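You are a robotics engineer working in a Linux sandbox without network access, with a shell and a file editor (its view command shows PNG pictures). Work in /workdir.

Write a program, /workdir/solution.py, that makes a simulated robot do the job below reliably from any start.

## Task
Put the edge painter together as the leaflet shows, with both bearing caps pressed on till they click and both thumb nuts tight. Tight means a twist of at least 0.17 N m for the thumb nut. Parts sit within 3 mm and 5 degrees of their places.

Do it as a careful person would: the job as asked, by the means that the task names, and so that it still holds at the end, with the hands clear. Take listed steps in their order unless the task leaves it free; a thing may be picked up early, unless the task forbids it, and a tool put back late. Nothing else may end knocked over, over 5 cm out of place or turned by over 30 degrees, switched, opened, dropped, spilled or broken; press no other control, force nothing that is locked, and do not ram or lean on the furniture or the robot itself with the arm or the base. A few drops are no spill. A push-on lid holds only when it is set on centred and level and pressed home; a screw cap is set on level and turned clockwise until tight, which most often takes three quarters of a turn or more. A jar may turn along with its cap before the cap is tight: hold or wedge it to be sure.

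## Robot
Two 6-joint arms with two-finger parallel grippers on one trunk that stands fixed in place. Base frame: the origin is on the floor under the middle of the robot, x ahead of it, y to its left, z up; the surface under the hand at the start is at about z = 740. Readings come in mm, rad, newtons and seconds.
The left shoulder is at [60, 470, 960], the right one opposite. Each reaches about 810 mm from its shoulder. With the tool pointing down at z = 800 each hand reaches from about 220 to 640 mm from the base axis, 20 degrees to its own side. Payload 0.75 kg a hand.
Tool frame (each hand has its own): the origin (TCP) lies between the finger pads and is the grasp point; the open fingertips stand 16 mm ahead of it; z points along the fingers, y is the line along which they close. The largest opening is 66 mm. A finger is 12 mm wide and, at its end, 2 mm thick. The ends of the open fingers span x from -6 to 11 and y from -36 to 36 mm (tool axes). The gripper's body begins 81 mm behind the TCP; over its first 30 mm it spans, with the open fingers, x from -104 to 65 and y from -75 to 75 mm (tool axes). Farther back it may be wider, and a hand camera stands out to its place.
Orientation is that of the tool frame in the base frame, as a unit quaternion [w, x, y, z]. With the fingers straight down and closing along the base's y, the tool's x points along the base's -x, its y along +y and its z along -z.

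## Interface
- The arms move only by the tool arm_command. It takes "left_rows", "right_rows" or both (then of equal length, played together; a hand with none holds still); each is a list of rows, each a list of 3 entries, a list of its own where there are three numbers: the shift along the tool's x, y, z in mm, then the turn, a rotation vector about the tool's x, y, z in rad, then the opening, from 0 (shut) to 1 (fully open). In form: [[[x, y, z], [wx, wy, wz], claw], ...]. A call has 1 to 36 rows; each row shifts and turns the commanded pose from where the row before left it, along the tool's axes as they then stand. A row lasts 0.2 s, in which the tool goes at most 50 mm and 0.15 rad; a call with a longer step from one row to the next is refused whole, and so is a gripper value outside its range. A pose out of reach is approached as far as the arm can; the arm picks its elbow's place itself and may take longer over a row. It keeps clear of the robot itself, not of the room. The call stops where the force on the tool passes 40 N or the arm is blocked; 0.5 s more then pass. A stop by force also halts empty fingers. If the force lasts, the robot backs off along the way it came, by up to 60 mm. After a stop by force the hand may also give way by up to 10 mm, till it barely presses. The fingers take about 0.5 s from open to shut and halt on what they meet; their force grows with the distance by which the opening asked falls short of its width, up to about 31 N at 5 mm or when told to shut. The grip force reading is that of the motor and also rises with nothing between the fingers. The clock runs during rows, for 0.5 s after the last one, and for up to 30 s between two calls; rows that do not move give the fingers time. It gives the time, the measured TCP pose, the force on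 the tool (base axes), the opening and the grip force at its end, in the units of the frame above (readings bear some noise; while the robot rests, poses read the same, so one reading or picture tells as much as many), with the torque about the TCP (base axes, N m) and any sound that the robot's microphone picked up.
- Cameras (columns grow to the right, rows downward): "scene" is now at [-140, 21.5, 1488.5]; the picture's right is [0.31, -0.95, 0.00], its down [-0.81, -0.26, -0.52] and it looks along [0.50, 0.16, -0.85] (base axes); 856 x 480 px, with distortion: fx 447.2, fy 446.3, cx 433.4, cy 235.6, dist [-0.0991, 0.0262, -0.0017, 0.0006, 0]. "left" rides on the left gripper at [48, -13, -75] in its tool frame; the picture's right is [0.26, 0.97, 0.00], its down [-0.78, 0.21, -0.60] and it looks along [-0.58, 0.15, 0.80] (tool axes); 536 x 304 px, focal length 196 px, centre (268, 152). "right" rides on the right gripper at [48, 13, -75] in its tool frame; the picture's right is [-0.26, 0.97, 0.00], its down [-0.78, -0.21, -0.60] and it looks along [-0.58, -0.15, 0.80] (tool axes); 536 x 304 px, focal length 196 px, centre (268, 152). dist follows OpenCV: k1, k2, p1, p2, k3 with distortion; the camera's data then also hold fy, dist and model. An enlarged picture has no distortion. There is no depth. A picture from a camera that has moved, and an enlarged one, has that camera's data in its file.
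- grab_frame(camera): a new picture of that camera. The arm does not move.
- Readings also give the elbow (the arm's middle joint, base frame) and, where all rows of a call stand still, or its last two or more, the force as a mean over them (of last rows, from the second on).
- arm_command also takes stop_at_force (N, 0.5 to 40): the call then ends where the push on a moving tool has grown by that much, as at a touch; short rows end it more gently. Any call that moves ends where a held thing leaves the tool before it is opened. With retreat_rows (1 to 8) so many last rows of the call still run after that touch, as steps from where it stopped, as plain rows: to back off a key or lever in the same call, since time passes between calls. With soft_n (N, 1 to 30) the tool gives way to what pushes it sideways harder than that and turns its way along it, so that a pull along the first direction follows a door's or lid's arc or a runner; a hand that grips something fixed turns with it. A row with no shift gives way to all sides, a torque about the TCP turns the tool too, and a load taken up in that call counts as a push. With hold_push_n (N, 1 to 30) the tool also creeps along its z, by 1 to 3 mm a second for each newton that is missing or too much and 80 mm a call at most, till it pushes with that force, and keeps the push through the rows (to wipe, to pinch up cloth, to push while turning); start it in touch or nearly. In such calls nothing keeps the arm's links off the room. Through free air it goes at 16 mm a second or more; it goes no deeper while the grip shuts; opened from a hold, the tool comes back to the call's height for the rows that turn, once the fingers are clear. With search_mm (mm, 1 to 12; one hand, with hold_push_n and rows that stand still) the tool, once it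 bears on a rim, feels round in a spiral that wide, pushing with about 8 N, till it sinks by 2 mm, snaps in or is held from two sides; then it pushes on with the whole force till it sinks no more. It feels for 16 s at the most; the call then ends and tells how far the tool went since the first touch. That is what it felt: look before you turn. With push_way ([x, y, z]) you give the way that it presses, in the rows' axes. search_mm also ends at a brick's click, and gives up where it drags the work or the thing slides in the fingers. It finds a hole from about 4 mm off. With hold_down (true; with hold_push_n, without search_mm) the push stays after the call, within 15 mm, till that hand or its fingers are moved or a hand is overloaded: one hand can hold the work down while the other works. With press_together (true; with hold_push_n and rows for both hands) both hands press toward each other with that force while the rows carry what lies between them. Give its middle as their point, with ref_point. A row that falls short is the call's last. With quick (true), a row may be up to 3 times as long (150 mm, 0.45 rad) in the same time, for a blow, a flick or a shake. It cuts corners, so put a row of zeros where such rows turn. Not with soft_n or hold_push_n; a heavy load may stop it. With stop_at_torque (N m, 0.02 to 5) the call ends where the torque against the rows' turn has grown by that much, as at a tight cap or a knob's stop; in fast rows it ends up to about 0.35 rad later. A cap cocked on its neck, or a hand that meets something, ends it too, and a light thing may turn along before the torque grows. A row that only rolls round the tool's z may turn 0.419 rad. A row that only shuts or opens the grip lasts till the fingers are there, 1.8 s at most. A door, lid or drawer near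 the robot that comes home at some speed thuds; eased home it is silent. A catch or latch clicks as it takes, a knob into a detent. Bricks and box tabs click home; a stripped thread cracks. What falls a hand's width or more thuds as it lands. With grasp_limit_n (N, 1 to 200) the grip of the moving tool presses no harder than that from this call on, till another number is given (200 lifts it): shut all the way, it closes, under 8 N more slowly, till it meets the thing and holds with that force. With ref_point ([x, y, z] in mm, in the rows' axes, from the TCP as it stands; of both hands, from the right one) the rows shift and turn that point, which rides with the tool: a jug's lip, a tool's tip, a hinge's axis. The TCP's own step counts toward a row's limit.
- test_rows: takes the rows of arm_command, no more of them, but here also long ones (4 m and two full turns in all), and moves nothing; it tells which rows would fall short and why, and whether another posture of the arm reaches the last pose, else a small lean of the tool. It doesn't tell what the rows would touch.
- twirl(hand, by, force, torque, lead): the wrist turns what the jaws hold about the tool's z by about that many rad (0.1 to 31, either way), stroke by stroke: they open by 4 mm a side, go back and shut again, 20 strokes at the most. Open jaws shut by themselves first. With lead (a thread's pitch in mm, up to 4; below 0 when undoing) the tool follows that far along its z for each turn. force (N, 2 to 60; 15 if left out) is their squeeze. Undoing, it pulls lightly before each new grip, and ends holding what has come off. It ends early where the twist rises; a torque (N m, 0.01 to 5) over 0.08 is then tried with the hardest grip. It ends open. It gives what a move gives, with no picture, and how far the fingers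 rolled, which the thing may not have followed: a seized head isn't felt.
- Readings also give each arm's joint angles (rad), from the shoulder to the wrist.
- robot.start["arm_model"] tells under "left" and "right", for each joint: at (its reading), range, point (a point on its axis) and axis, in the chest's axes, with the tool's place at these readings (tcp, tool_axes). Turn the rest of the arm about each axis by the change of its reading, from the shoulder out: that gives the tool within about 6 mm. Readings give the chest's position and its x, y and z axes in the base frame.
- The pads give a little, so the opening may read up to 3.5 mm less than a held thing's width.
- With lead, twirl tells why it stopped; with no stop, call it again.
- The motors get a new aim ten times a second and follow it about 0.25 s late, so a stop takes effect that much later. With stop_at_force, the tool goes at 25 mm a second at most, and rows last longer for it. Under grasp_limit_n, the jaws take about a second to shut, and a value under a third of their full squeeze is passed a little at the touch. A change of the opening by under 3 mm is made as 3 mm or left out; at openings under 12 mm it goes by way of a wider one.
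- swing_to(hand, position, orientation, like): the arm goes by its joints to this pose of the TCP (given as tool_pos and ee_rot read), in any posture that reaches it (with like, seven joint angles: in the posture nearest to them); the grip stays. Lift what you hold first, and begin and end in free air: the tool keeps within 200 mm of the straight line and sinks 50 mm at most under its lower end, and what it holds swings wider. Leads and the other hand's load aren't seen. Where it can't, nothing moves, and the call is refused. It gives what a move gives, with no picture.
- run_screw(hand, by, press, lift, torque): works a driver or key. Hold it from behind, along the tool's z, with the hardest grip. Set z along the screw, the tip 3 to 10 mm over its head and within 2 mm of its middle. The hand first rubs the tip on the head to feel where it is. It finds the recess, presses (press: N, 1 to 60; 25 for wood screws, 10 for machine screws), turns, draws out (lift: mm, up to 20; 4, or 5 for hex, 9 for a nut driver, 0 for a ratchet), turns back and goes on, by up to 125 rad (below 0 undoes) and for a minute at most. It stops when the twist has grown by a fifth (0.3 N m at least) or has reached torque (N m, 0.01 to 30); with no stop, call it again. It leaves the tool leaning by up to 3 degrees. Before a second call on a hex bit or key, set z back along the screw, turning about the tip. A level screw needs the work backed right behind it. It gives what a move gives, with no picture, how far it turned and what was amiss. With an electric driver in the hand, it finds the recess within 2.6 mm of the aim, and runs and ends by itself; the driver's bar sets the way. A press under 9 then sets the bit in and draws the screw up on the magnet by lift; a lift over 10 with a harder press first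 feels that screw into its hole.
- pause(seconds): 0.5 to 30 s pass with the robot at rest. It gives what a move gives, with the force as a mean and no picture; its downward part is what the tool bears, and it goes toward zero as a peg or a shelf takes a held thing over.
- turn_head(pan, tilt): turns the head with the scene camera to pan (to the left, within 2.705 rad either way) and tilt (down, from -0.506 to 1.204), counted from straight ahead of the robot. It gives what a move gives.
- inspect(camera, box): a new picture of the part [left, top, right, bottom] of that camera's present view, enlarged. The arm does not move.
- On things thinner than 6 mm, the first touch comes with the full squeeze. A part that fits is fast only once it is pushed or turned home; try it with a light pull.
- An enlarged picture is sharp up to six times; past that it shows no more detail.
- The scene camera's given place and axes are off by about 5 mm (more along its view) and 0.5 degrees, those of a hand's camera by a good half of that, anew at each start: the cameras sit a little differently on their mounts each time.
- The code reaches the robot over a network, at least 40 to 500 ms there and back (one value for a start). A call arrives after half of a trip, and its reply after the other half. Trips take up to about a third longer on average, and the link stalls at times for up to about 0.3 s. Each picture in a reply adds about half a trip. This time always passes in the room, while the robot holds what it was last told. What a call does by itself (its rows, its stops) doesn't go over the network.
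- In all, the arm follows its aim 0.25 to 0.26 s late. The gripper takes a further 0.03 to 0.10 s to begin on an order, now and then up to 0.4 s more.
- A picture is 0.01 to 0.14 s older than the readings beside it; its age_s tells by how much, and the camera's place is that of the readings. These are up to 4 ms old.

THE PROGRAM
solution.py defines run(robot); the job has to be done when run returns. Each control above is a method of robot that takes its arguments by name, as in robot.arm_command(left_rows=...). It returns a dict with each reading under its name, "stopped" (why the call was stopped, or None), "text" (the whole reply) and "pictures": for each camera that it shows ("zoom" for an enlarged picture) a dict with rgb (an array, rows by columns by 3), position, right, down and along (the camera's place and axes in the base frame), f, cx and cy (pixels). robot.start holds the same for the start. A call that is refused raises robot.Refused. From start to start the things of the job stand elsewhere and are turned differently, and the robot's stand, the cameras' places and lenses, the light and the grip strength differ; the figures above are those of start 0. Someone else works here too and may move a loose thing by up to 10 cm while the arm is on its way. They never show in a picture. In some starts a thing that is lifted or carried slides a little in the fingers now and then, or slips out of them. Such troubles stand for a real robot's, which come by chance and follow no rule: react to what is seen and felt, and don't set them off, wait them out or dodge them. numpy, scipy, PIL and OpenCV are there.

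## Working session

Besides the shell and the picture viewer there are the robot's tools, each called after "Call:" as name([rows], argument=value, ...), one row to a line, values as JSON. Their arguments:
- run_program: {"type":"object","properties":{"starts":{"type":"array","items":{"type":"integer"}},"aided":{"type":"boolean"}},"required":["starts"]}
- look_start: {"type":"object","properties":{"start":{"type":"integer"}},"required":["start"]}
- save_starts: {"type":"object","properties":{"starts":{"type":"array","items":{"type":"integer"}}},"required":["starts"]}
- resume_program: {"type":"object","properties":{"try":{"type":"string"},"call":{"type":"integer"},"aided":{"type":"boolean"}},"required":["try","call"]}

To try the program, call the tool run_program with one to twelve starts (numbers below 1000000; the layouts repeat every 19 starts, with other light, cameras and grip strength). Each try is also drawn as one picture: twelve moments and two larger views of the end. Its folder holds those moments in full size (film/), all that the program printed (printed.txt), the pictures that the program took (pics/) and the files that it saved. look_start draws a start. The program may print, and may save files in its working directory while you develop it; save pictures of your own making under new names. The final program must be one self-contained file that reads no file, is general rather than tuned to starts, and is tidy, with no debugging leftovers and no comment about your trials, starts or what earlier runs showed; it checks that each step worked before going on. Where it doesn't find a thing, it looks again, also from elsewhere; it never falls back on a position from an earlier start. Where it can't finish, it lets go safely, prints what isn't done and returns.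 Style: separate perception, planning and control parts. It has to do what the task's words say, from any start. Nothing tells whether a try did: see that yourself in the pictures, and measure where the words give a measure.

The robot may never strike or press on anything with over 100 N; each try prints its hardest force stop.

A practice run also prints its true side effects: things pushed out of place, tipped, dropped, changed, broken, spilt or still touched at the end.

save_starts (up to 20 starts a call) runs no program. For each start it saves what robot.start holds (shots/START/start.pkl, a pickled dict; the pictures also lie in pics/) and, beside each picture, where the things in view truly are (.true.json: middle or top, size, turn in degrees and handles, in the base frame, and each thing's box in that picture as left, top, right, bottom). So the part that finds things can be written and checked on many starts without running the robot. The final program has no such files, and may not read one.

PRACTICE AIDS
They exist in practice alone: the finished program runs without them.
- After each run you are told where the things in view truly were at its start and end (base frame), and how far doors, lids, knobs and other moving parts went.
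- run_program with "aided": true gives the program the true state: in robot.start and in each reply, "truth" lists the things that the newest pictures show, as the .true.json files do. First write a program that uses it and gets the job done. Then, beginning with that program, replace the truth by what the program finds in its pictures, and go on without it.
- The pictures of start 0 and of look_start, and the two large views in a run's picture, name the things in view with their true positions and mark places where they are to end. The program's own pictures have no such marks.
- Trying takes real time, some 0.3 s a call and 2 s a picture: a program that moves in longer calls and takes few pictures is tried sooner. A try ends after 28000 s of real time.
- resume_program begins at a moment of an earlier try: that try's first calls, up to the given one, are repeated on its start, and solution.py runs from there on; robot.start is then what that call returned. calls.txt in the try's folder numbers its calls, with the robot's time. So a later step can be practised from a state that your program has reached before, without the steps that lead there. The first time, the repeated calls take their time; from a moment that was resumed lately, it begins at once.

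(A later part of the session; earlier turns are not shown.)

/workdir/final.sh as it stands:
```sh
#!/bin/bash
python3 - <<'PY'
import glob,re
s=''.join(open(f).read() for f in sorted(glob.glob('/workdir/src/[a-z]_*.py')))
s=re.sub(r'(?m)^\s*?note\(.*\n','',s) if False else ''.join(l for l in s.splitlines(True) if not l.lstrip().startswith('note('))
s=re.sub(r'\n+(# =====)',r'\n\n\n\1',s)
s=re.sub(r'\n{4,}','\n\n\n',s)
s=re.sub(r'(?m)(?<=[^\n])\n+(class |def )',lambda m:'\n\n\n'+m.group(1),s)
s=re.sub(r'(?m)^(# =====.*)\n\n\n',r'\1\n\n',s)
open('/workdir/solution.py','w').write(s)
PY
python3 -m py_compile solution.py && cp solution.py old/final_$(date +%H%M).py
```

Call:
run_program(starts=[260,261,259,269], aided=true)

```text
start 260: the program ran to its end; ended at 1391 s after 915 calls; force stops 0; side effects: none; picture: runs/069_start260/film.png
truly, at the start (base frame, mm): edge painter frame middle [518.0, 57.0, 772.0], turned -174.0 degrees; paint trough middle [354.0, -5.0, 751.0], turned -143.0 degrees; paint roller middle [458.0, 185.0, 764.0], turned -111.0 degrees; paint wiper middle [459.0, 323.0, 751.0], turned -102.0 degrees; guide deck middle [550.0, -88.0, 748.0], turned -15.0 degrees; bearing cap middle [525.0, -213.0, 745.0], turned -82.0 degrees; bearing cap middle [360.0, 149.0, 745.0], turned -124.0 degrees; thumb nut middle [420.0, -64.0, 747.0], turned -161.0 degrees; thumb nut middle [382.0, -148.0, 747.0], turned 126.0 degrees; roller cradle middle [458.0, 184.0, 754.0], turned -111.0 degrees; case lid middle [440.0, -350.0, 767.0], turned 0.0 degrees; knurled handle nut middle [315.0, 410.0, 748.0], turned -90.0 degrees; knurled handle nut middle [370.0, 410.0, 748.0], turned -90.0 degrees; oval turn lock middle [445.0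, 395.0, 749.0], turned -90.0 degrees; rivet cap middle [315.0, 471.0, 745.0], turned -90.0 degrees; rivet cap middle [370.0, 471.0, 745.0], turned -90.0 degrees
truly, at the end (base frame, mm): edge painter frame middle [373.0, 48.0, 772.0], turned -174.0 degrees; paint trough middle [373.0, 48.0, 763.0], turned 5.0 degrees; paint roller middle [373.0, 48.0, 779.0], turned -174.0 degrees; paint wiper middle [347.0, 46.0, 775.0], turned -175.0 degrees; guide deck middle [373.0, 48.0, 798.0], turned 5.0 degrees; bearing cap middle [370.0, 71.0, 792.0], turned 5.0 degrees; bearing cap middle [375.0, 25.0, 792.0], turned 5.0 degrees; thumb nut middle [314.0, 14.0, 800.0], turned 177.0 degrees; thumb nut middle [432.0, 82.0, 800.0], turned 104.0 degrees; rivet cap middle [315.0, 471.0, 745.0], turned -90.0 degrees; knurled handle nut middle [315.0, 410.0, 748.0], turned -90.0 degrees; rivet cap middle [370.0, 471.0, 745.0], turned -90.0 degrees; rivet cap middle [315.0, 523.0, 745.0], turned -90.0 degrees; knurled handle nut middle [370.0, 410.0, 748.0], turned -90.0 degrees; rivet cap middle [370.0, 523.0, 745.0], turned -90.0 degrees; short divider middle [322.0, -590.0, 762.0], turned -90.0 degrees
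Trouble: no hand can press on the bearing cap
The edge painter is put together.
calls 915 clock 1391 real 847

start 261: the program ran to its end; ended at 1546 s after 1227 calls; force stops 0; side effects: none; picture: runs/069_start261/film.png
truly, at the start (base frame, mm): edge painter frame middle [480.0, 20.0, 772.0], turned -90.0 degrees; paint trough middle [558.0, 152.0, 751.0], turned -86.0 degrees; paint roller middle [446.0, 174.0, 764.0], turned -87.0 degrees; paint wiper middle [555.0, 52.0, 751.0], turned 161.0 degrees; guide deck middle [481.0, -226.0, 748.0], turned -100.0 degrees; bearing cap middle [332.0, 37.0, 745.0], turned -55.0 degrees; bearing cap middle [347.0, -150.0, 745.0], turned -35.0 degrees; thumb nut middle [376.0, 35.0, 747.0], turned 68.0 degrees; thumb nut middle [369.0, -62.0, 747.0], turned -178.0 degrees; case lid middle [440.0, -400.0, 767.0], turned 0.0 degrees; roller cradle middle [446.0, 174.0, 754.0], turned -87.0 degrees; knurled handle nut middle [315.0, 360.0, 748.0], turned -90.0 degrees; knurled handle nut middle [370.0, 360.0, 748.0], turned -90.0 degrees; oval turn lock middle [445.0, 345.0, 749.0], turned -90.0 degrees; edge painter leaflet middle [723.0, 55.0, 873.0], turned -95.0 degrees
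truly, at the end (base frame, mm): edge painter frame middle [414.0, -9.0, 772.0], turned -86.0 degrees; paint trough middle [415.0, -10.0, 763.0], turned -86.0 degrees; paint roller middle [415.0, -10.0, 779.0], turned -86.0 degrees; paint wiper middle [414.0, 16.0, 775.0], turned -86.0 degrees; guide deck middle [415.0, -10.0, 798.0], turned -86.0 degrees; bearing cap middle [391.0, -11.0, 792.0], turned 94.0 degrees; thumb nut middle [382.0, 51.0, 800.0], turned 100.0 degrees; thumb nut middle [447.0, -69.0, 800.0], turned -103.0 degrees; rivet cap middle [315.0, 473.0, 745.0], turned -90.0 degrees; rivet cap middle [370.0, 473.0, 745.0], turned -90.0 degrees; rivet cap middle [315.0, 421.0, 745.0], turned -90.0 degrees; rivet cap middle [370.0, 421.0, 745.0], turned -90.0 degrees; rivet cap middle [315.0, 525.0, 745.0], turned -90.0 degrees; rivet cap middle [370.0, 525.0, 745.0], turned -90.0 degrees; case lid middle [440.0, -400.0, 767.0], turned 0.0 degrees; knurled handle nut middle [315.0, 360.0, 748.0], turned -90.0 degrees
Trouble: the thumb nut slipped out of the fingers
Trouble: the wiper does not go into its place
Trouble: the wiper does not go into its place
Trouble: the frame is not where it was
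Trouble: the wiper is not where it was
Trouble: the arm can't reach a pose
The edge painter is put together.
calls 1227 clock 1546 real 978

start 259: the program ran to its end; ended at 1254 s after 908 calls; force stops 0; side effects: none; picture: runs/069_start259/film.png
truly, at the start (base frame, mm): edge painter frame middle [399.0, 100.0, 772.0], turned -96.0 degrees; paint trough middle [512.0, 227.0, 751.0], turned 41.0 degrees; paint roller middle [282.0, 171.0, 764.0], turned -95.0 degrees; paint wiper middle [535.0, 336.0, 751.0], turned 10.0 degrees; guide deck middle [450.0, -185.0, 748.0], turned 158.0 degrees; bearing cap middle [485.0, 7.0, 745.0], turned 76.0 degrees; bearing cap middle [379.0, -13.0, 745.0], turned 14.0 degrees; thumb nut middle [295.0, -127.0, 747.0], turned 117.0 degrees; thumb nut middle [523.0, 73.0, 747.0], turned -128.0 degrees; roller cradle middle [282.0, 170.0, 754.0], turned -95.0 degrees; oval turn lock middle [395.0, 395.0, 749.0], turned -90.0 degrees; case lid middle [390.0, -350.0, 767.0], turned 0.0 degrees; knurled handle nut middle [320.0, 410.0, 748.0], turned -90.0 degrees; knurled handle nut middle [265.0, 410.0, 748.0], turned -90.0 degrees; name card frame middle [480.0, 400.0, 744.0], turned -90.0 degrees; rivet cap middle [320.0, 471.0, 745.0], turned -90.0 degrees
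truly, at the end (base frame, mm): edge painter frame middle [345.0, -1.0, 772.0], turned -56.0 degrees; paint trough middle [345.0, -1.0, 763.0], turned 124.0 degrees; paint roller middle [345.0, -1.0, 779.0], turned -56.0 degrees; paint wiper middle [331.0, 21.0, 775.0], turned -56.0 degrees; guide deck middle [344.0, -2.0, 798.0], turned -56.0 degrees; bearing cap middle [325.0, -14.0, 792.0], turned -56.0 degrees; bearing cap middle [364.0, 12.0, 792.0], turned 123.0 degrees; thumb nut middle [402.0, -38.0, 800.0], turned -146.0 degrees; thumb nut middle [287.0, 35.0, 800.0], turned -63.0 degrees; rivet cap middle [320.0, 471.0, 745.0], turned -90.0 degrees; rivet cap middle [320.0, 523.0, 745.0], turned -90.0 degrees; knurled handle nut middle [320.0, 410.0, 748.0], turned -90.0 degrees; strap keeper middle [385.0, 475.0, 744.0], turned -90.0 degrees; rivet cap middle [265.0, 471.0, 745.0], turned -90.0 degrees; long divider middle [336.0, -590.0, 762.0], turned -90.0 degrees; short divider middle [304.0, -590.0, 762.0], turned -90.0 degrees
Trouble: no hand can press on the bearing cap
Trouble: the bearing cap is not where it was
The edge painter is put together.
calls 908 clock 1254 real 822

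start 269: the program ran to its end; ended at 1320 s after 874 calls; force stops 0; side effects: none; picture: runs/069_start269/film.png
truly, at the start (base frame, mm): edge painter frame middle [418.0, 94.0, 772.0], turned -165.0 degrees; paint trough middle [498.0, 235.0, 751.0], turned 116.0 degrees; paint roller middle [284.0, 235.0, 764.0], turned -89.0 degrees; paint wiper middle [269.0, -97.0, 751.0], turned -131.0 degrees; guide deck middle [432.0, -176.0, 748.0], turned 70.0 degrees; bearing cap middle [287.0, 91.0, 745.0], turned 80.0 degrees; bearing cap middle [342.0, -210.0, 745.0], turned 84.0 degrees; thumb nut middle [456.0, -53.0, 747.0], turned -125.0 degrees; thumb nut middle [323.0, -73.0, 747.0], turned -2.0 degrees; roller cradle middle [284.0, 235.0, 754.0], turned -89.0 degrees; case lid middle [390.0, -350.0, 767.0], turned 0.0 degrees; oval turn lock middle [395.0, 395.0, 749.0], turned -90.0 degrees; knurled handle nut middle [320.0, 410.0, 748.0], turned -90.0 degrees; edge painter leaflet middle [682.0, 54.0, 873.0], turned -100.0 degrees; knurled handle nut middle [265.0, 410.0, 748.0], turned -90.0 degrees; name card frame middle [480.0, 400.0, 744.0], turned -90.0 degrees
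truly, at the end (base frame, mm): edge painter frame middle [391.0, 72.0, 772.0], turned 177.0 degrees; paint trough middle [391.0, 71.0, 763.0], turned -2.0 degrees; paint roller middle [391.0, 72.0, 779.0], turned 178.0 degrees; paint wiper middle [365.0, 72.0, 775.0], turned 178.0 degrees; guide deck middle [391.0, 72.0, 798.0], turned -3.0 degrees; bearing cap middle [390.0, 48.0, 792.0], turned 178.0 degrees; bearing cap middle [392.0, 95.0, 792.0], turned 177.0 degrees; thumb nut middle [328.0, 46.0, 800.0], turned -149.0 degrees; thumb nut middle [454.0, 97.0, 800.0], turned 29.0 degrees; rivet cap middle [320.0, 471.0, 745.0], turned -90.0 degrees; knurled handle nut middle [320.0, 410.0, 748.0], turned -90.0 degrees; rivet cap middle [320.0, 523.0, 745.0], turned -90.0 degrees; strap keeper middle [385.0, 475.0, 744.0], turned -90.0 degrees; rivet cap middle [265.0, 471.0, 745.0], turned -90.0 degrees; long divider middle [336.0, -590.0, 762.0], turned -90.0 degrees; short divider middle [304.0, -590.0, 762.0], turned -90.0 degrees
Trouble: the arm can't reach a pose
The edge painter is put together.
calls 874 clock 1320 real 798
```

```bash
cd /workdir; grep -c "pop" runs/069_start*/notes.txt; grep "TROUBLE\|MOVE\|FORCED\|pop\|heard" runs/069_start261/notes.txt | cut -c1-160; ./final.sh; python3 lint.py; wc solution.py; diff old/final_067.py solution.py; cp -r src old/src_070; cp solution.py old/final_070.py
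```

```text
runs/069_start259/notes.txt:0
runs/069_start260/notes.txt:0
runs/069_start261/notes.txt:0
runs/069_start269/notes.txt:0
56 MOVE thumb nut right w22 lean 7>7 skew 0 [368. -57.] -> [ 570. -184.] 
82 MOVE thumb nut left w22 lean 0>0 skew 0 [374.  40.] -> [527. 236.] 
99 TROUBLE the thumb nut slipped out of the fingers
106 MOVE thumb nut left w22 lean 0>0 skew 0 [369.  50.] -> [527. 236.] 
141 MOVE bearing cap left w30 lean 0>0 skew 0 [330.  42.] -> [367. 235.] 
167 MOVE frame left w57 lean 22>22 skew 0 [479.  26.] -> [314.  -4.] 
196 MOVE trough left w56 lean 7>7 skew 0 [555. 159.] -> [330.   4.] seat
232 MOVE wiper left w29 lean 22>22 skew 0 [553.  58.] -> [331. -23.] seat
328 TROUBLE the wiper does not go into its place
330 MOVE wiper left w29 lean 23>22 skew 0 [554.  58.] -> [331. -23.] seat
404 TROUBLE the wiper does not go into its place
406 MOVE wiper left w29 lean 23>22 skew 0 [554.  58.] -> [448.  75.] 
419 TROUBLE the frame is not where it was
429 MOVE wiper left w17 lean 0>0 skew 0 [446.  76.] -> [329.  30.] seat
432 TROUBLE the wiper is not where it was
442 MOVE wiper left w17 lean 7>7 skew 0 [411.   4.] -> [329.  30.] seat
481 MOVE roller left w24 lean 0>7 skew 0 [443. 180.] -> [330.   3.] seat
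517 MOVE bearing cap left w30 lean 37>52 skew 0 [367. 233.] -> [449. -85.] 
545 MOVE bearing cap right w30 lean 0>0 skew 0 [451. -86.] -> [305.   2.] seat
588 EXTRA arm_command None {'heard': 'snap'}
603 MOVE bearing cap right w30 lean 7>7 skew 0 [ 347. -145.] -> [449. -65.] 
627 MOVE bearing cap left w30 lean 52>37 skew 0 [450. -65.] -> [449. -45.] 
654 MOVE bearing cap right w30 lean 7>7 skew 0 [449. -43.] -> [352.   4.] seat
700 EXTRA arm_command None {'heard': 'snap'}
706 FORCED from [329.86   3.39]
706 MOVE frame right w57 lean 22>22 skew 0 [330.   3.] -> [465.   3.] 
724 MOVE frame left w57 lean 22>22 skew 0 [454.   8.] -> [469.   8.] 
746 FORCED to [459.34   5.44]
748 MOVE deck right w34 lean 14>15 skew 0 [ 481. -220.] -> [459.   5.] seat
785 MOVE thumb nut right w22 lean 15>15 skew 0 [ 567. -183.] -> [491. -55.] seat
929 TROUBLE the arm can't reach a pose
935 MOVE frame left w57 lean 22>22 skew 0 [460.   7.] -> [400. -23.] 
1032 MOVE thumb nut left w22 lean 0>0 skew 0 [528. 235.] -> [386.  48.] seat
never read: {'run': [2337]}
undefined: set()
lines 2345 longest 139 over 140: 0
[(2303, 'print("Trouble:", trouble)'), (2342, 'print("Giving up:", trouble)'), (2345, 'print("Not done: " + ", ".join(missing) if missing else "The edge painter is put together.")')]
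  2345  14892 123507 solution.py
784a785,788
> class OutOfReach(Trouble):
>     """A step needs a pose that no arm can take."""
> 
> 
833a838,840
>     def shape_of(self, thing, without=None):
>         return self.assembly(without) if thing is self.frame else thing.kind.shape
> 
860,861c867
<         return [(thing, self.assembly(without) if thing is self.frame else thing.kind.shape)
<                 for thing in self.things if thing.loose and thing is not without]
---
>         return [(thing, self.shape_of(thing, without)) for thing in self.things if thing.loose and thing is not without]
1389a1396
>     STRETCH_PRICES = {CAP: 2.0, NUT: 5.0}  # for the parts that need an upright hand
1411c1418
<         hand = Gripper.shape(move.wide if taking else move.parting)
---
>         hand, shape = Gripper.shape(move.wide if taking else move.parting), self.world.shape_of(move.thing)
1416c1423
<                     or hand.clearance(move.thing.kind.shape, inv(tool) @ place) < 0.5 + abs(move.skew) * 3):
---
>                     or hand.clearance(shape, inv(tool) @ place) < 0.5 + abs(move.skew) * 3):
1469c1476
<         raise Trouble("there is no way to move the " + thing.kind.name)
---
>         raise OutOfReach("there is no way to move the " + thing.kind.name)
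1512c1519,1520
<                 seats, options = apply(sites, np.array(SEATS[thing.kind])[:, :3, 3]), []
---
>                 seats = self.world.open_seats(thing.kind) if thing.seat is None else thing.seat[None]
>                 seats, options = apply(sites, np.unique(seats[:, :3, 3], axis=0)), []
1516,1517c1524,1525
<                     if thing.kind in (NUT, CAP):
<                         stretch = np.where(q[..., 2] > 0.7, 2 * stretch, np.inf)
---
>                     if thing.kind in self.STRETCH_PRICES:
>                         stretch = np.where(q[..., 2] > 0.7, self.STRETCH_PRICES[thing.kind] * stretch, np.inf)
1568c1576
<             raise Trouble("no hand can press on the bearing cap")
---
>             raise OutOfReach("no hand can press on the bearing cap")
1653c1661
<             raise Trouble("the arm can't reach a pose")
---
>             raise OutOfReach("the arm can't reach a pose")
2021a2030
>         arm.park()
2270a2280,2281
>         if isinstance(thing.last_trouble, OutOfReach):
>             self._bring_frame()
2293c2304
<         again = trouble == thing.last_trouble
---
>         again = str(trouble) == str(thing.last_trouble)
2315c2326
<                 self._recover(thing, str(trouble))
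---
>                 self._recover(thing, trouble)
```

Call:
run_program(starts=[275,276,277,278,279,280,281,282,283,284,285,286])

```text
start 275: the program ran to its end; ended at 1378 s after 970 calls; force stops 0; side effects: none; picture: runs/070_start275/film.png
truly, at the start (base frame, mm): edge painter frame middle [530.0, 20.0, 772.0], turned -90.0 degrees; paint trough middle [611.0, 77.0, 751.0], turned -88.0 degrees; paint roller middle [560.0, 167.0, 764.0], turned -61.0 degrees; paint wiper middle [630.0, -89.0, 751.0], turned 17.0 degrees; guide deck middle [490.0, -169.0, 748.0], turned 96.0 degrees; bearing cap middle [343.0, -108.0, 745.0], turned 18.0 degrees; bearing cap middle [335.0, -200.0, 745.0], turned 106.0 degrees; thumb nut middle [354.0, -1.0, 747.0], turned 53.0 degrees; thumb nut middle [427.0, 73.0, 747.0], turned -30.0 degrees; roller cradle middle [560.0, 167.0, 754.0], turned -61.0 degrees; knurled handle nut middle [365.0, 360.0, 748.0], turned -90.0 degrees; knurled handle nut middle [420.0, 360.0, 748.0], turned -90.0 degrees; oval turn lock middle [495.0, 345.0, 749.0], turned -90.0 degrees; case lid middle [490.0, -400.0, 767.0], turned 0.0 degrees; rivet cap middle [365.0, 421.0, 745.0], turned -90.0 degrees; rivet cap middle [420.0, 421.0, 745.0], turned -90.0 degrees
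truly, at the end (base frame, mm): edge painter frame middle [382.0, 102.0, 772.0], turned -90.0 degrees; paint trough middle [381.0, 102.0, 763.0], turned 89.0 degrees; paint roller middle [381.0, 102.0, 779.0], turned 90.0 degrees; paint wiper middle [382.0, 128.0, 775.0], turned -91.0 degrees; guide deck middle [382.0, 102.0, 798.0], turned -91.0 degrees; bearing cap middle [405.0, 102.0, 792.0], turned -90.0 degrees; bearing cap middle [358.0, 102.0, 792.0], turned 90.0 degrees; thumb nut middle [409.0, 40.0, 800.0], turned 108.0 degrees; thumb nut middle [354.0, 164.0, 800.0], turned -13.0 degrees; rivet cap middle [365.0, 473.0, 745.0], turned -90.0 degrees; rivet cap middle [365.0, 525.0, 745.0], turned -90.0 degrees; rivet cap middle [365.0, 421.0, 745.0], turned -90.0 degrees; rivet cap middle [420.0, 473.0, 745.0], turned -90.0 degrees; rivet cap middle [420.0, 525.0, 745.0], turned -90.0 degrees; rivet cap middle [420.0, 421.0, 745.0], turned -90.0 degrees; knurled handle nut middle [365.0, 360.0, 748.0], turned -90.0 degrees
Trouble: the thumb nut slipped out of the fingers
Trouble: the thumb nut slipped out of the fingers
Trouble: the bearing cap slipped out of the fingers
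The edge painter is put together.

start 276: the program ran to its end; ended at 1159 s after 911 calls; force stops 0; side effects: none; picture: runs/070_start276/film.png
truly, at the start (base frame, mm): edge painter frame middle [515.0, 9.0, 772.0], turned 16.0 degrees; paint trough middle [443.0, 175.0, 751.0], turned -28.0 degrees; paint roller middle [289.0, 130.0, 764.0], turned -98.0 degrees; paint wiper middle [312.0, -109.0, 751.0], turned 130.0 degrees; guide deck middle [477.0, -131.0, 748.0], turned -15.0 degrees; bearing cap middle [331.0, 55.0, 745.0], turned -32.0 degrees; bearing cap middle [282.0, -189.0, 745.0], turned -32.0 degrees; thumb nut middle [504.0, -243.0, 747.0], turned 131.0 degrees; thumb nut middle [373.0, -34.0, 747.0], turned -72.0 degrees; roller cradle middle [289.0, 130.0, 754.0], turned -98.0 degrees; case lid middle [440.0, -400.0, 767.0], turned 0.0 degrees; knurled handle nut middle [370.0, 360.0, 748.0], turned -90.0 degrees; knurled handle nut middle [315.0, 360.0, 748.0], turned -90.0 degrees; oval turn lock middle [445.0, 345.0, 749.0], turned -90.0 degrees; name card frame middle [530.0, 350.0, 744.0], turned -90.0 degrees; rivet cap middle [370.0, 421.0, 745.0], turned -90.0 degrees
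truly, at the end (base frame, mm): edge painter frame middle [448.0, 103.0, 772.0], turned 28.0 degrees; paint trough middle [448.0, 102.0, 763.0], turned 29.0 degrees; paint roller middle [448.0, 102.0, 779.0], turned 28.0 degrees; guide deck middle [447.0, 102.0, 798.0], turned 29.0 degrees; bearing cap middle [437.0, 123.0, 792.0], turned -152.0 degrees; bearing cap middle [459.0, 82.0, 792.0], turned 28.0 degrees; thumb nut middle [406.0, 49.0, 800.0], turned 72.0 degrees; thumb nut middle [489.0, 156.0, 800.0], turned -115.0 degrees; rivet cap middle [315.0, 473.0, 745.0], turned -90.0 degrees; rivet cap middle [370.0, 473.0, 745.0], turned -90.0 degrees; rivet cap middle [315.0, 421.0, 745.0], turned -90.0 degrees; rivet cap middle [315.0, 525.0, 745.0], turned -90.0 degrees; rivet cap middle [370.0, 421.0, 745.0], turned -90.0 degrees; rivet cap middle [370.0, 525.0, 745.0], turned -90.0 degrees; case lid middle [440.0, -400.0, 767.0], turned 0.0 degrees; knurled handle nut middle [315.0, 360.0, 748.0], turned -90.0 degrees
The edge painter is put together.

start 277: the program ran to its end; ended at 1373 s after 936 calls; force stops 0; side effects: none; picture: runs/070_start277/film.png
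truly, at the start (base frame, mm): edge painter frame middle [550.0, 158.0, 772.0], turned -81.0 degrees; paint trough middle [573.0, 302.0, 751.0], turned 65.0 degrees; paint roller middle [432.0, 162.0, 764.0], turned -96.0 degrees; paint wiper middle [559.0, 25.0, 751.0], turned 176.0 degrees; guide deck middle [401.0, -48.0, 748.0], turned 4.0 degrees; bearing cap middle [415.0, 84.0, 745.0], turned -115.0 degrees; bearing cap middle [334.0, 251.0, 745.0], turned -141.0 degrees; thumb nut middle [493.0, -177.0, 747.0], turned -160.0 degrees; thumb nut middle [333.0, -130.0, 747.0], turned 44.0 degrees; knurled handle nut middle [315.0, 410.0, 748.0], turned -90.0 degrees; knurled handle nut middle [370.0, 410.0, 748.0], turned -90.0 degrees; oval turn lock middle [445.0, 395.0, 749.0], turned -90.0 degrees; roller cradle middle [432.0, 162.0, 754.0], turned -96.0 degrees; rivet cap middle [315.0, 471.0, 745.0], turned -90.0 degrees; rivet cap middle [370.0, 471.0, 745.0], turned -90.0 degrees; strap keeper middle [435.0, 475.0, 744.0], turned -90.0 degrees
truly, at the end (base frame, mm): edge painter frame middle [510.0, 244.0, 772.0], turned -21.0 degrees; paint trough middle [510.0, 244.0, 763.0], turned 159.0 degrees; paint roller middle [510.0, 245.0, 779.0], turned -21.0 degrees; guide deck middle [509.0, 244.0, 798.0], turned -21.0 degrees; bearing cap middle [501.0, 222.0, 792.0], turned 158.0 degrees; bearing cap middle [518.0, 266.0, 793.0], turned 158.0 degrees; thumb nut middle [578.0, 247.0, 800.0], turned 2.0 degrees; thumb nut middle [442.0, 241.0, 800.0], turned -163.0 degrees; rivet cap middle [315.0, 471.0, 745.0], turned -90.0 degrees; rivet cap middle [370.0, 471.0, 745.0], turned -90.0 degrees; knurled handle nut middle [315.0, 410.0, 748.0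], turned -90.0 degrees; knurled handle nut middle [370.0, 410.0, 748.0], turned -90.0 degrees; short divider middle [322.0, -590.0, 762.0], turned -90.0 degrees; short divider middle [354.0, -590.0, 762.0], turned -90.0 degrees; rivet cap middle [315.0, 523.0, 745.0], turned -90.0 degrees; rivet cap middle [370.0, 523.0, 745.0], turned -90.0 degrees
The edge painter is put together.

start 278: the program ran to its end; ended at 1079 s after 755 calls; force stops 0; side effects: none; picture: runs/070_start278/film.png
truly, at the start (base frame, mm): edge painter frame middle [399.0, 100.0, 772.0], turned -96.0 degrees; paint trough middle [512.0, 227.0, 751.0], turned 41.0 degrees; paint roller middle [282.0, 171.0, 764.0], turned -95.0 degrees; paint wiper middle [535.0, 336.0, 751.0], turned 10.0 degrees; guide deck middle [450.0, -185.0, 748.0], turned 158.0 degrees; bearing cap middle [485.0, 7.0, 745.0], turned 76.0 degrees; bearing cap middle [379.0, -13.0, 745.0], turned 14.0 degrees; thumb nut middle [295.0, -127.0, 747.0], turned 117.0 degrees; thumb nut middle [523.0, 73.0, 747.0], turned -128.0 degrees; roller cradle middle [282.0, 170.0, 754.0], turned -95.0 degrees; case lid middle [390.0, -350.0, 767.0], turned 0.0 degrees; knurled handle nut middle [265.0, 410.0, 748.0], turned -90.0 degrees; knurled handle nut middle [320.0, 410.0, 748.0], turned -90.0 degrees
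truly, at the end (base frame, mm): edge painter frame middle [397.0, 103.0, 772.0], turned -100.0 degrees; paint trough middle [398.0, 103.0, 763.0], turned -100.0 degrees; paint roller middle [397.0, 103.0, 779.0], turned -100.0 degrees; guide deck middle [398.0, 103.0, 798.0], turned -100.0 degrees; bearing cap middle [374.0, 107.0, 793.0], turned 80.0 degrees; thumb nut middle [381.0, 169.0, 800.0], turned -150.0 degrees; thumb nut middle [414.0, 37.0, 800.0], turned -109.0 degrees; rivet cap middle [320.0, 471.0, 745.0], turned -90.0 degrees; knurled handle nut middle [320.0, 410.0, 748.0], turned -90.0 degrees; strap keeper middle [385.0, 475.0, 744.0], turned -90.0 degrees; rivet cap middle [320.0, 523.0, 745.0], turned -90.0 degrees; rivet cap middle [265.0, 471.0, 745.0], turned -90.0 degrees; long divider middle [336.0, -590.0, 762.0], turned -90.0 degrees; short divider middle [304.0, -590.0, 762.0], turned -90.0 degrees; knurled handle nut middle [265.0, 410.0, 748.0], turned -90.0 degrees; rivet cap middle [265.0, 523.0, 745.0], turned -90.0 degrees
The edge painter is put together.

start 279: the program ran to its end; ended at 1398 s after 926 calls; force stops 0; side effects: none; picture: runs/070_start279/film.png
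truly, at the start (base frame, mm): edge painter frame middle [518.0, 57.0, 772.0], turned -174.0 degrees; paint trough middle [354.0, -5.0, 751.0], turned -143.0 degrees; paint roller middle [458.0, 185.0, 764.0], turned -111.0 degrees; paint wiper middle [459.0, 322.0, 751.0], turned -102.0 degrees; guide deck middle [550.0, -88.0, 748.0], turned -15.0 degrees; bearing cap middle [525.0, -213.0, 745.0], turned -82.0 degrees; bearing cap middle [360.0, 149.0, 745.0], turned -124.0 degrees; thumb nut middle [420.0, -64.0, 747.0], turned -161.0 degrees; thumb nut middle [382.0, -148.0, 747.0], turned 126.0 degrees; case lid middle [440.0, -350.0, 767.0], turned 0.0 degrees; roller cradle middle [458.0, 184.0, 754.0], turned -111.0 degrees; knurled handle nut middle [315.0, 410.0, 748.0], turned -90.0 degrees; knurled handle nut middle [370.0, 410.0, 748.0], turned -90.0 degrees; oval turn lock middle [445.0, 395.0, 749.0], turned -90.0 degrees; rivet cap middle [315.0, 471.0, 745.0], turned -90.0 degrees
truly, at the end (base frame, mm): edge painter frame middle [370.0, 27.0, 772.0], turned -174.0 degrees; paint trough middle [370.0, 26.0, 763.0], turned -174.0 degrees; paint roller middle [370.0, 27.0, 779.0], turned -175.0 degrees; paint wiper middle [344.0, 24.0, 775.0], turned -174.0 degrees; guide deck middle [369.0, 26.0, 798.0], turned 6.0 degrees; bearing cap middle [372.0, 3.0, 792.0], turned -175.0 degrees; bearing cap middle [368.0, 50.0, 792.0], turned 6.0 degrees; thumb nut middle [311.0, -7.0, 800.0], turned -174.0 degrees; thumb nut middle [429.0, 61.0, 800.0], turned 104.0 degrees; rivet cap middle [315.0, 471.0, 745.0], turned -90.0 degrees; knurled handle nut middle [315.0, 410.0, 748.0], turned -90.0 degrees; rivet cap middle [370.0, 471.0, 745.0],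 turned -90.0 degrees; knurled handle nut middle [370.0, 410.0, 748.0], turned -90.0 degrees; short divider middle [322.0, -590.0, 762.0], turned -90.0 degrees; short divider middle [354.0, -590.0, 762.0], turned -90.0 degrees; rivet cap middle [315.0, 523.0, 745.0], turned -90.0 degrees
Trouble: the wiper is not where it was
The edge painter is put together.

start 280: the program ran to its end; ended at 1571 s after 1009 calls; force stops 0; side effects: none; picture: runs/070_start280/film.png
truly, at the start (base frame, mm): edge painter frame middle [480.0, 20.0, 772.0], turned -90.0 degrees; paint trough middle [558.0, 152.0, 751.0], turned -86.0 degrees; paint roller middle [446.0, 174.0, 764.0], turned -87.0 degrees; paint wiper middle [555.0, 52.0, 751.0], turned 161.0 degrees; guide deck middle [481.0, -226.0, 748.0], turned -100.0 degrees; bearing cap middle [332.0, 37.0, 745.0], turned -55.0 degrees; bearing cap middle [347.0, -150.0, 745.0], turned -35.0 degrees; thumb nut middle [376.0, 35.0, 747.0], turned 68.0 degrees; thumb nut middle [369.0, -62.0, 747.0], turned -178.0 degrees; roller cradle middle [446.0, 174.0, 754.0], turned -87.0 degrees; knurled handle nut middle [315.0, 360.0, 748.0], turned -90.0 degrees; knurled handle nut middle [370.0, 360.0, 748.0], turned -90.0 degrees; oval turn lock middle [445.0, 345.0, 749.0], turned -90.0 degrees; case lid middle [440.0, -400.0, 767.0], turned 0.0 degrees; edge painter leaflet middle [723.0, 55.0, 873.0], turned -95.0 degrees; name card frame middle [530.0, 350.0, 744.0], turned -90.0 degrees
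truly, at the end (base frame, mm): edge painter frame middle [340.0, 6.0, 772.0], turned -87.0 degrees; paint trough middle [339.0, 6.0, 763.0], turned -87.0 degrees; paint roller middle [340.0, 6.0, 779.0], turned 93.0 degrees; paint wiper middle [340.0, -20.0, 775.0], turned 93.0 degrees; guide deck middle [340.0, 6.0, 798.0], turned -87.0 degrees; bearing cap middle [316.0, 4.0, 792.0], turned -88.0 degrees; bearing cap middle [363.0, 7.0, 792.0], turned 93.0 degrees; thumb nut middle [371.0, -55.0, 800.0], turned 156.0 degrees; thumb nut middle [308.0, 66.0, 800.0], turned -131.0 degrees; rivet cap middle [315.0, 473.0, 745.0], turned -90.0 degrees; rivet cap middle [370.0, 473.0, 745.0], turned -90.0 degrees; rivet cap middle [315.0, 421.0, 745.0], turned -90.0 degrees; rivet cap middle [370.0, 421.0, 745.0], turned -90.0 degrees; rivet cap middle [315.0, 525.0, 745.0], turned -90.0 degrees; rivet cap middle [370.0, 525.0, 745.0], turned -90.0 degrees; case lid middle [440.0, -400.0, 767.0], turned 0.0 degrees
Trouble: the thumb nut is not where it was
Trouble: the trough slipped out of the fingers
Trouble: the bearing cap slipped out of the fingers
Trouble: the thumb nut slipped out of the fingers
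The edge painter is put together.

start 281: the program ran to its end; ended at 1174 s after 899 calls; force stops 0; side effects: none; picture: runs/070_start281/film.png
truly, at the start (base frame, mm): edge painter frame middle [469.0, 10.0, 772.0], turned 102.0 degrees; paint trough middle [613.0, 170.0, 751.0], turned -100.0 degrees; paint roller middle [404.0, 163.0, 764.0], turned -102.0 degrees; paint wiper middle [328.0, 80.0, 751.0], turned 110.0 degrees; guide deck middle [479.0, -154.0, 748.0], turned 6.0 degrees; bearing cap middle [610.0, 34.0, 745.0], turned 68.0 degrees; bearing cap middle [481.0, 230.0, 745.0], turned -42.0 degrees; thumb nut middle [366.0, -127.0, 747.0], turned -1.0 degrees; thumb nut middle [490.0, -251.0, 747.0], turned 25.0 degrees; roller cradle middle [404.0, 162.0, 754.0], turned -102.0 degrees; knurled handle nut middle [365.0, 360.0, 748.0], turned -90.0 degrees; knurled handle nut middle [420.0, 360.0, 748.0], turned -90.0 degrees; oval turn lock middle [495.0, 345.0, 749.0], turned -90.0 degrees; rivet cap middle [365.0, 421.0, 745.0], turned -90.0 degrees; case lid middle [490.0, -400.0, 767.0], turned 0.0 degrees; rivet cap middle [420.0, 421.0, 745.0], turned -90.0 degrees
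truly, at the end (base frame, mm): edge painter frame middle [372.0, 15.0, 772.0], turned 87.0 degrees; paint trough middle [373.0, 15.0, 763.0], turned -93.0 degrees; paint roller middle [372.0, 15.0, 779.0], turned -93.0 degrees; paint wiper middle [374.0, 42.0, 775.0], turned 86.0 degrees; guide deck middle [372.0, 14.0, 798.0], turned 87.0 degrees; bearing cap middle [349.0, 16.0, 792.0], turned 87.0 degrees; thumb nut middle [397.0, -49.0, 800.0], turned 115.0 degrees; thumb nut middle [348.0, 78.0, 800.0], turned 136.0 degrees; rivet cap middle [365.0, 473.0, 745.0], turned -90.0 degrees; rivet cap middle [365.0, 421.0, 745.0], turned -90.0 degrees; rivet cap middle [365.0, 525.0, 745.0], turned -90.0 degrees; rivet cap middle [420.0, 473.0, 745.0], turned -90.0 degrees; rivet cap middle [420.0, 421.0, 745.0], turned -90.0 degrees; knurled handle nut middle [365.0, 360.0, 748.0], turned -90.0 degrees; rivet cap middle [420.0, 525.0, 745.0], turned -90.0 degrees; knurled handle nut middle [420.0, 360.0, 748.0], turned -90.0 degrees
The edge painter is put together.

start 282: the program ran to its end; ended at 1029 s after 800 calls; force stops 0; side effects: none; picture: runs/070_start282/film.png
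truly, at the start (base frame, mm): edge painter frame middle [423.0, 136.0, 772.0], turned -87.0 degrees; paint trough middle [316.0, 179.0, 751.0], turned -20.0 degrees; paint roller middle [282.0, 273.0, 764.0], turned -65.0 degrees; paint wiper middle [474.0, 360.0, 751.0], turned 124.0 degrees; guide deck middle [519.0, -78.0, 748.0], turned -85.0 degrees; bearing cap middle [343.0, -10.0, 745.0], turned 152.0 degrees; bearing cap middle [400.0, -172.0, 745.0], turned -21.0 degrees; thumb nut middle [526.0, 88.0, 747.0], turned -46.0 degrees; thumb nut middle [372.0, -81.0, 747.0], turned -78.0 degrees; roller cradle middle [282.0, 273.0, 754.0], turned -65.0 degrees; case lid middle [390.0, -300.0, 767.0], turned 0.0 degrees; oval turn lock middle [395.0, 445.0, 749.0], turned -90.0 degrees; knurled handle nut middle [320.0, 460.0, 748.0], turned -90.0 degrees; knurled handle nut middle [265.0, 460.0, 748.0], turned -90.0 degrees; name card frame middle [480.0, 450.0, 744.0], turned -90.0 degrees; edge painter leaflet middle [714.0, 128.0, 873.0], turned -100.0 degrees
truly, at the end (base frame, mm): edge painter frame middle [420.0, 135.0, 772.0], turned -95.0 degrees; paint trough middle [420.0, 134.0, 763.0], turned -95.0 degrees; paint roller middle [420.0, 135.0, 779.0], turned 84.0 degrees; paint wiper middle [422.0, 160.0, 775.0], turned 84.0 degrees; guide deck middle [420.0, 135.0, 798.0], turned -96.0 degrees; bearing cap middle [444.0, 133.0, 793.0], turned 84.0 degrees; bearing cap middle [397.0, 137.0, 792.0], turned 84.0 degrees; thumb nut middle [442.0, 70.0, 800.0], turned -23.0 degrees; thumb nut middle [398.0, 199.0, 800.0], turned 35.0 degrees; long divider middle [336.0, -540.0, 762.0], turned -90.0 degrees; short divider middle [304.0, -540.0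, 762.0], turned -90.0 degrees; knurled handle nut middle [320.0, 460.0, 748.0], turned -90.0 degrees; short divider middle [272.0, -540.0, 762.0], turned -90.0 degrees; knurled handle nut middle [265.0, 460.0, 748.0], turned -90.0 degrees; rivet cap middle [320.0, 521.0, 745.0], turned -90.0 degrees; short divider middle [240.0, -540.0, 762.0], turned -90.0 degrees
The edge painter is put together.

start 283: the program ran to its end; ended at 1439 s after 824 calls; force stops 0; side effects: none; picture: runs/070_start283/film.png
truly, at the start (base frame, mm): edge painter frame middle [503.0, 55.0, 772.0], turned -79.0 degrees; paint trough middle [515.0, 365.0, 751.0], turned 2.0 degrees; paint roller middle [559.0, 236.0, 764.0], turned -123.0 degrees; paint wiper middle [449.0, 178.0, 751.0], turned 149.0 degrees; guide deck middle [573.0, -121.0, 748.0], turned 3.0 degrees; bearing cap middle [333.0, 245.0, 745.0], turned 66.0 degrees; bearing cap middle [344.0, -97.0, 745.0], turned -39.0 degrees; thumb nut middle [400.0, 160.0, 747.0], turned 32.0 degrees; thumb nut middle [464.0, -98.0, 747.0], turned 44.0 degrees; roller cradle middle [559.0, 236.0, 754.0], turned -123.0 degrees; case lid middle [490.0, -300.0, 767.0], turned 0.0 degrees; knurled handle nut middle [365.0, 460.0, 748.0], turned -90.0 degrees; knurled handle nut middle [420.0, 460.0, 748.0], turned -90.0 degrees; oval turn lock middle [495.0, 445.0, 749.0], turned -90.0 degrees
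truly, at the end (base frame, mm): edge painter frame middle [361.0, 35.0, 772.0], turned -96.0 degrees; paint trough middle [362.0, 35.0, 763.0], turned 84.0 degrees; paint roller middle [361.0, 35.0, 779.0], turned -96.0 degrees; paint wiper middle [365.0, 61.0, 775.0], turned 84.0 degrees; guide deck middle [361.0, 35.0, 798.0], turned 84.0 degrees; bearing cap middle [385.0, 33.0, 792.0], turned -96.0 degrees; bearing cap middle [338.0, 38.0, 792.0], turned 84.0 degrees; thumb nut middle [339.0, 100.0, 800.0], turned 40.0 degrees; thumb nut middle [383.0, -29.0, 800.0], turned 113.0 degrees; short divider middle [340.0, -540.0, 762.0], turned -90.0 degrees; short divider middle [372.0, -540.0, 762.0], turned -90.0 degrees; short divider middle [404.0, -540.0, 762.0], turned -90.0 degrees; knurled handle nut middle [365.0, 460.0, 748.0], turned -90.0 degrees; rivet cap middle [365.0, 521.0, 745.0], turned -90.0 degrees; long divider middle [436.0, -540.0, 762.0], turned -90.0 degrees; divider holder middle [388.0, -540.0, 749.0], turned -90.0 degrees
The edge painter is put together.

start 284: the program ran to its end; ended at 1285 s after 874 calls; force stops 0; side effects: none; picture: runs/070_start284/film.png
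truly, at the start (base frame, mm): edge painter frame middle [480.0, 20.0, 772.0], turned -90.0 degrees; paint trough middle [565.0, 60.0, 751.0], turned 104.0 degrees; paint roller middle [371.0, 94.0, 764.0], turned -112.0 degrees; paint wiper middle [278.0, -224.0, 751.0], turned -5.0 degrees; guide deck middle [522.0, -214.0, 748.0], turned 80.0 degrees; bearing cap middle [332.0, 24.0, 745.0], turned -176.0 degrees; bearing cap middle [454.0, 195.0, 745.0], turned -85.0 degrees; thumb nut middle [521.0, 191.0, 747.0], turned -135.0 degrees; thumb nut middle [332.0, -133.0, 747.0], turned 69.0 degrees; roller cradle middle [371.0, 94.0, 754.0], turned -112.0 degrees; oval turn lock middle [445.0, 345.0, 749.0], turned -90.0 degrees; knurled handle nut middle [370.0, 360.0, 748.0], turned -90.0 degrees; knurled handle nut middle [315.0, 360.0, 748.0], turned -90.0 degrees; name card frame middle [530.0, 350.0, 744.0], turned -90.0 degrees; rivet cap middle [370.0, 421.0, 745.0], turned -90.0 degrees; strap keeper middle [435.0, 425.0, 744.0], turned -90.0 degrees
truly, at the end (base frame, mm): edge painter frame middle [452.0, 164.0, 772.0], turned -100.0 degrees; paint trough middle [452.0, 164.0, 763.0], turned 81.0 degrees; paint roller middle [452.0, 164.0, 779.0], turned -100.0 degrees; paint wiper middle [456.0, 190.0, 775.0], turned 80.0 degrees; guide deck middle [452.0, 164.0, 798.0], turned 80.0 degrees; bearing cap middle [475.0, 160.0, 792.0], turned 80.0 degrees; bearing cap middle [429.0, 168.0, 792.0], turned 80.0 degrees; thumb nut middle [435.0, 230.0, 800.0], turned -64.0 degrees; thumb nut middle [469.0, 98.0, 800.0], turned 107.0 degrees; rivet cap middle [315.0, 473.0, 745.0], turned -90.0 degrees; rivet cap middle [315.0, 421.0, 745.0], turned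 -90.0 degrees; rivet cap middle [370.0, 473.0, 745.0], turned -90.0 degrees; rivet cap middle [315.0, 525.0, 745.0], turned -90.0 degrees; rivet cap middle [370.0, 421.0, 745.0], turned -90.0 degrees; rivet cap middle [370.0, 525.0, 745.0], turned -90.0 degrees; knurled handle nut middle [315.0, 360.0, 748.0], turned -90.0 degrees
The edge painter is put together.

start 285: the program ran to its end; ended at 1145 s after 863 calls; force stops 0; side effects: none; picture: runs/070_start285/film.png
truly, at the start (base frame, mm): edge painter frame middle [414.0, 89.0, 772.0], turned -171.0 degrees; paint trough middle [440.0, 307.0, 751.0], turned 124.0 degrees; paint roller middle [354.0, 273.0, 764.0], turned -74.0 degrees; paint wiper middle [287.0, 116.0, 751.0], turned 105.0 degrees; guide deck middle [456.0, -90.0, 748.0], turned -3.0 degrees; bearing cap middle [444.0, -234.0, 745.0], turned 29.0 degrees; bearing cap middle [236.0, 118.0, 745.0], turned -75.0 degrees; thumb nut middle [507.0, -7.0, 747.0], turned -14.0 degrees; thumb nut middle [347.0, -186.0, 747.0], turned -154.0 degrees; roller cradle middle [354.0, 272.0, 754.0], turned -74.0 degrees; case lid middle [390.0, -350.0, 767.0], turned 0.0 degrees; oval turn lock middle [395.0, 395.0, 749.0], turned -90.0 degrees; knurled handle nut middle [320.0, 410.0, 748.0], turned -90.0 degrees; knurled handle nut middle [265.0, 410.0, 748.0], turned -90.0 degrees; name card frame middle [480.0, 400.0, 744.0], turned -90.0 degrees; rivet cap middle [320.0, 471.0, 745.0], turned -90.0 degrees
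truly, at the end (base frame, mm): edge painter frame middle [409.0, 93.0, 772.0], turned -170.0 degrees; paint trough middle [409.0, 93.0, 763.0], turned -170.0 degrees; paint roller middle [409.0, 92.0, 779.0], turned -170.0 degrees; paint wiper middle [383.0, 89.0, 775.0], turned 11.0 degrees; guide deck middle [409.0, 92.0, 798.0], turned -170.0 degrees; bearing cap middle [405.0, 116.0, 792.0], turned 10.0 degrees; bearing cap middle [413.0, 70.0, 792.0], turned 10.0 degrees; thumb nut middle [353.0, 54.0, 800.0], turned -11.0 degrees; thumb nut middle [465.0, 132.0, 800.0], turned 160.0 degrees; rivet cap middle [320.0, 471.0, 745.0], turned -90.0 degrees; knurled handle nut middle [320.0, 410.0, 748.0], turned -90.0 degrees; rivet cap middle [320.0, 523.0, 745.0], turned -90.0 degrees; strap keeper middle [385.0, 475.0, 744.0], turned -90.0 degrees; rivet cap middle [265.0, 471.0, 745.0], turned -90.0 degrees; long divider middle [336.0, -590.0, 762.0], turned -90.0 degrees; short divider middle [304.0, -590.0, 762.0], turned -90.0 degrees
Trouble: the roller slipped out of the fingers
Trouble: the thumb nut slipped out of the fingers
The edge painter is put together.

start 286: the program ran to its end; ended at 1223 s after 854 calls; force stops 0; side effects: none; picture: runs/070_start286/film.png
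truly, at the start (base frame, mm): edge painter frame middle [400.0, 95.0, 772.0], turned 173.0 degrees; paint trough middle [498.0, 245.0, 751.0], turned 34.0 degrees; paint roller middle [402.0, 231.0, 764.0], turned -66.0 degrees; paint wiper middle [227.0, 136.0, 751.0], turned -139.0 degrees; guide deck middle [427.0, -96.0, 748.0], turned 54.0 degrees; bearing cap middle [495.0, 179.0, 745.0], turned -14.0 degrees; bearing cap middle [413.0, 336.0, 745.0], turned -74.0 degrees; thumb nut middle [296.0, 241.0, 747.0], turned -138.0 degrees; thumb nut middle [246.0, -114.0, 747.0], turned 77.0 degrees; oval turn lock middle [395.0, 445.0, 749.0], turned -90.0 degrees; name card frame middle [480.0, 450.0, 744.0], turned -90.0 degrees; knurled handle nut middle [320.0, 460.0, 748.0], turned -90.0 degrees; roller cradle middle [402.0, 231.0, 754.0], turned -66.0 degrees; strap keeper middle [385.0, 525.0, 744.0], turned -90.0 degrees; case lid middle [390.0, -300.0, 767.0], turned 0.0 degrees; ring tab middle [497.0, 539.0, 758.0], turned 0.0 degrees
truly, at the end (base frame, mm): edge painter frame middle [396.0, 96.0, 772.0], turned 166.0 degrees; paint roller middle [396.0, 96.0, 779.0], turned -13.0 degrees; paint wiper middle [370.0, 103.0, 775.0], turned -14.0 degrees; guide deck middle [396.0, 97.0, 798.0], turned -14.0 degrees; bearing cap middle [401.0, 119.0, 792.0], turned 166.0 degrees; bearing cap middle [390.0, 73.0, 792.0], turned 166.0 degrees; thumb nut middle [329.0, 83.0, 800.0], turned -52.0 degrees; thumb nut middle [463.0, 109.0, 800.0], turned -86.0 degrees; long divider middle [336.0, -540.0, 762.0], turned -90.0 degrees; short divider middle [304.0, -540.0, 762.0], turned -90.0 degrees; knurled handle nut middle [320.0, 460.0, 748.0], turned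 -90.0 degrees; short divider middle [272.0, -540.0, 762.0], turned -90.0 degrees; knurled handle nut middle [265.0, 460.0, 748.0], turned -90.0 degrees; rivet cap middle [320.0, 521.0, 745.0], turned -90.0 degrees; oval turn lock middle [395.0, 445.0, 749.0], turned -90.0 degrees; short divider middle [240.0, -540.0, 762.0], turned -90.0 degrees
The edge painter is put together.
```

```bash
cd /workdir; cat redpics.py; echo ----; cat endpics.py; ls runs/070_start276 runs/070_start276/film; ls runs/070_start276/pics | wc -l; tail -30 runs/070_start276/calls.txt | cut -c1-200; python3 redpics.py 070_start276 070_start277 070_start278
```

```text
import cv2,glob,os,sys,numpy as np
# the latest hand pictures that show red close up
rows=[]
for s in sys.argv[1:]:
    d=glob.glob('runs/'+s)[0]
    fs=sorted(glob.glob(d+'/pics/*.png'),key=lambda f:int(os.path.basename(f).split('_')[0]))
    zs=[i for i,f in enumerate(fs) if 'zoom' in f and 'scene' not in fs[i-1]]
    def red(k):
        b,g,r=cv2.imread(fs[k]).astype(float).transpose(2,0,1);return ((r>1.7*g)&(r>1.7*b)&(g<1.35*b+4)&(r>25)).mean()
    R=[(k,red(k)) for k in zs]
    sel=[]
    for lim,n in ((0.03,2),(0.004,2)):
        sel+=[k for k,v in R if v>lim and k not in sel][-n:]
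    ims=[]
    for k in sorted(sel):
        i=cv2.resize((255*(cv2.imread(fs[k])/255.)**0.65).astype('u1'),(380,215),interpolation=cv2.INTER_AREA)
        cv2.putText(i,s[9:]+' '+os.path.basename(fs[k])[:-4],(4,16),0,0.5,(0,255,255),1);ims.append(i)
    rows.append(np.hstack(ims+[ims[0]*0]*(4-len(ims))))
cv2.imwrite('v/a.png',np.vstack(rows))
----
import cv2,glob,os,sys,json,numpy as np
# late whole hand pictures from several directions, cropped by the zooms that follow
rows=[]
for s in sys.argv[1:]:
    d=glob.glob('runs/'+s)[0]
    fs=sorted(glob.glob(d+'/pics/*.png'),key=lambda f:int(os.path.basename(f).split('_')[0]))
    ks=[i for i,f in enumerate(fs) if 'scene' in f and not os.path.basename(f).startswith('000')]
    sel=[]
    # zooms in the deck step and the nut steps
    zs=[i for i,f in enumerate(fs) if 'zoom' in f and 'scene' not in fs[i-1]]
    def last_before(k,n=1): return [z for z in zs if z<k][-n]
    n=len(ks)
    sel=[last_before(ks[-2]) , zs[-1]]
    late=[z for z in zs if z>ks[-1]]
    sel=[last_before(ks[-3]),last_before(ks[-2]),late[3] if len(late)>3 else zs[-1],late[min(5,len(late)-1)]]
    ims=[]
    for k in sel:
        i=cv2.resize((255*(cv2.imread(fs[k])/255.)**0.6).astype('u1'),(420,238),interpolation=cv2.INTER_AREA)
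        cv2.putText(i,s[-3:]+' '+os.path.basename(fs[k])[:-4],(4,16),0,0.5,(0,255,255),1);ims.append(i)
    rows.append(np.hstack(ims))
cv2.imwrite('v/a.png',np.vstack(rows))
runs/070_start276:
calls.txt
film
film.png
pics
printed.txt
solution.py

runs/070_start276/film:
00_0s.png
01_73s.png
02_118s.png
03_181s.png
04_246s.png
05_313s.png
06_439s.png
07_565s.png
08_732s.png
09_903s.png
10_1021s.png
11_1159s.png
570
882 1128.4 s arm_command
883 1129.2 s swing_to
884 1130.0 s arm_command
885 1131.1 s arm_command
886 1132.7 s arm_command
887 1132.7 s grab_frame
888 1132.8 s inspect
889 1134.1 s arm_command
890 1134.9 s arm_command
891 1135.8 s arm_command
892 1136.7 s arm_command
893 1137.5 s arm_command
894 1138.6 s arm_command
895 1139.4 s arm_command
896 1140.5 s arm_command
897 1141.9 s arm_command
898 1142.7 s swing_to
899 1143.4 s arm_command
900 1144.6 s arm_command
901 1145.5 s arm_command
902 1145.6 s grab_frame
903 1145.7 s inspect
904 1147.0 s arm_command
905 1148.1 s arm_command
906 1149.6 s arm_command
907 1150.4 s swing_to
908 1151.5 s arm_command
909 1152.9 s arm_command
910 1157.9 s arm_command
911 1158.7 s swing_to
```

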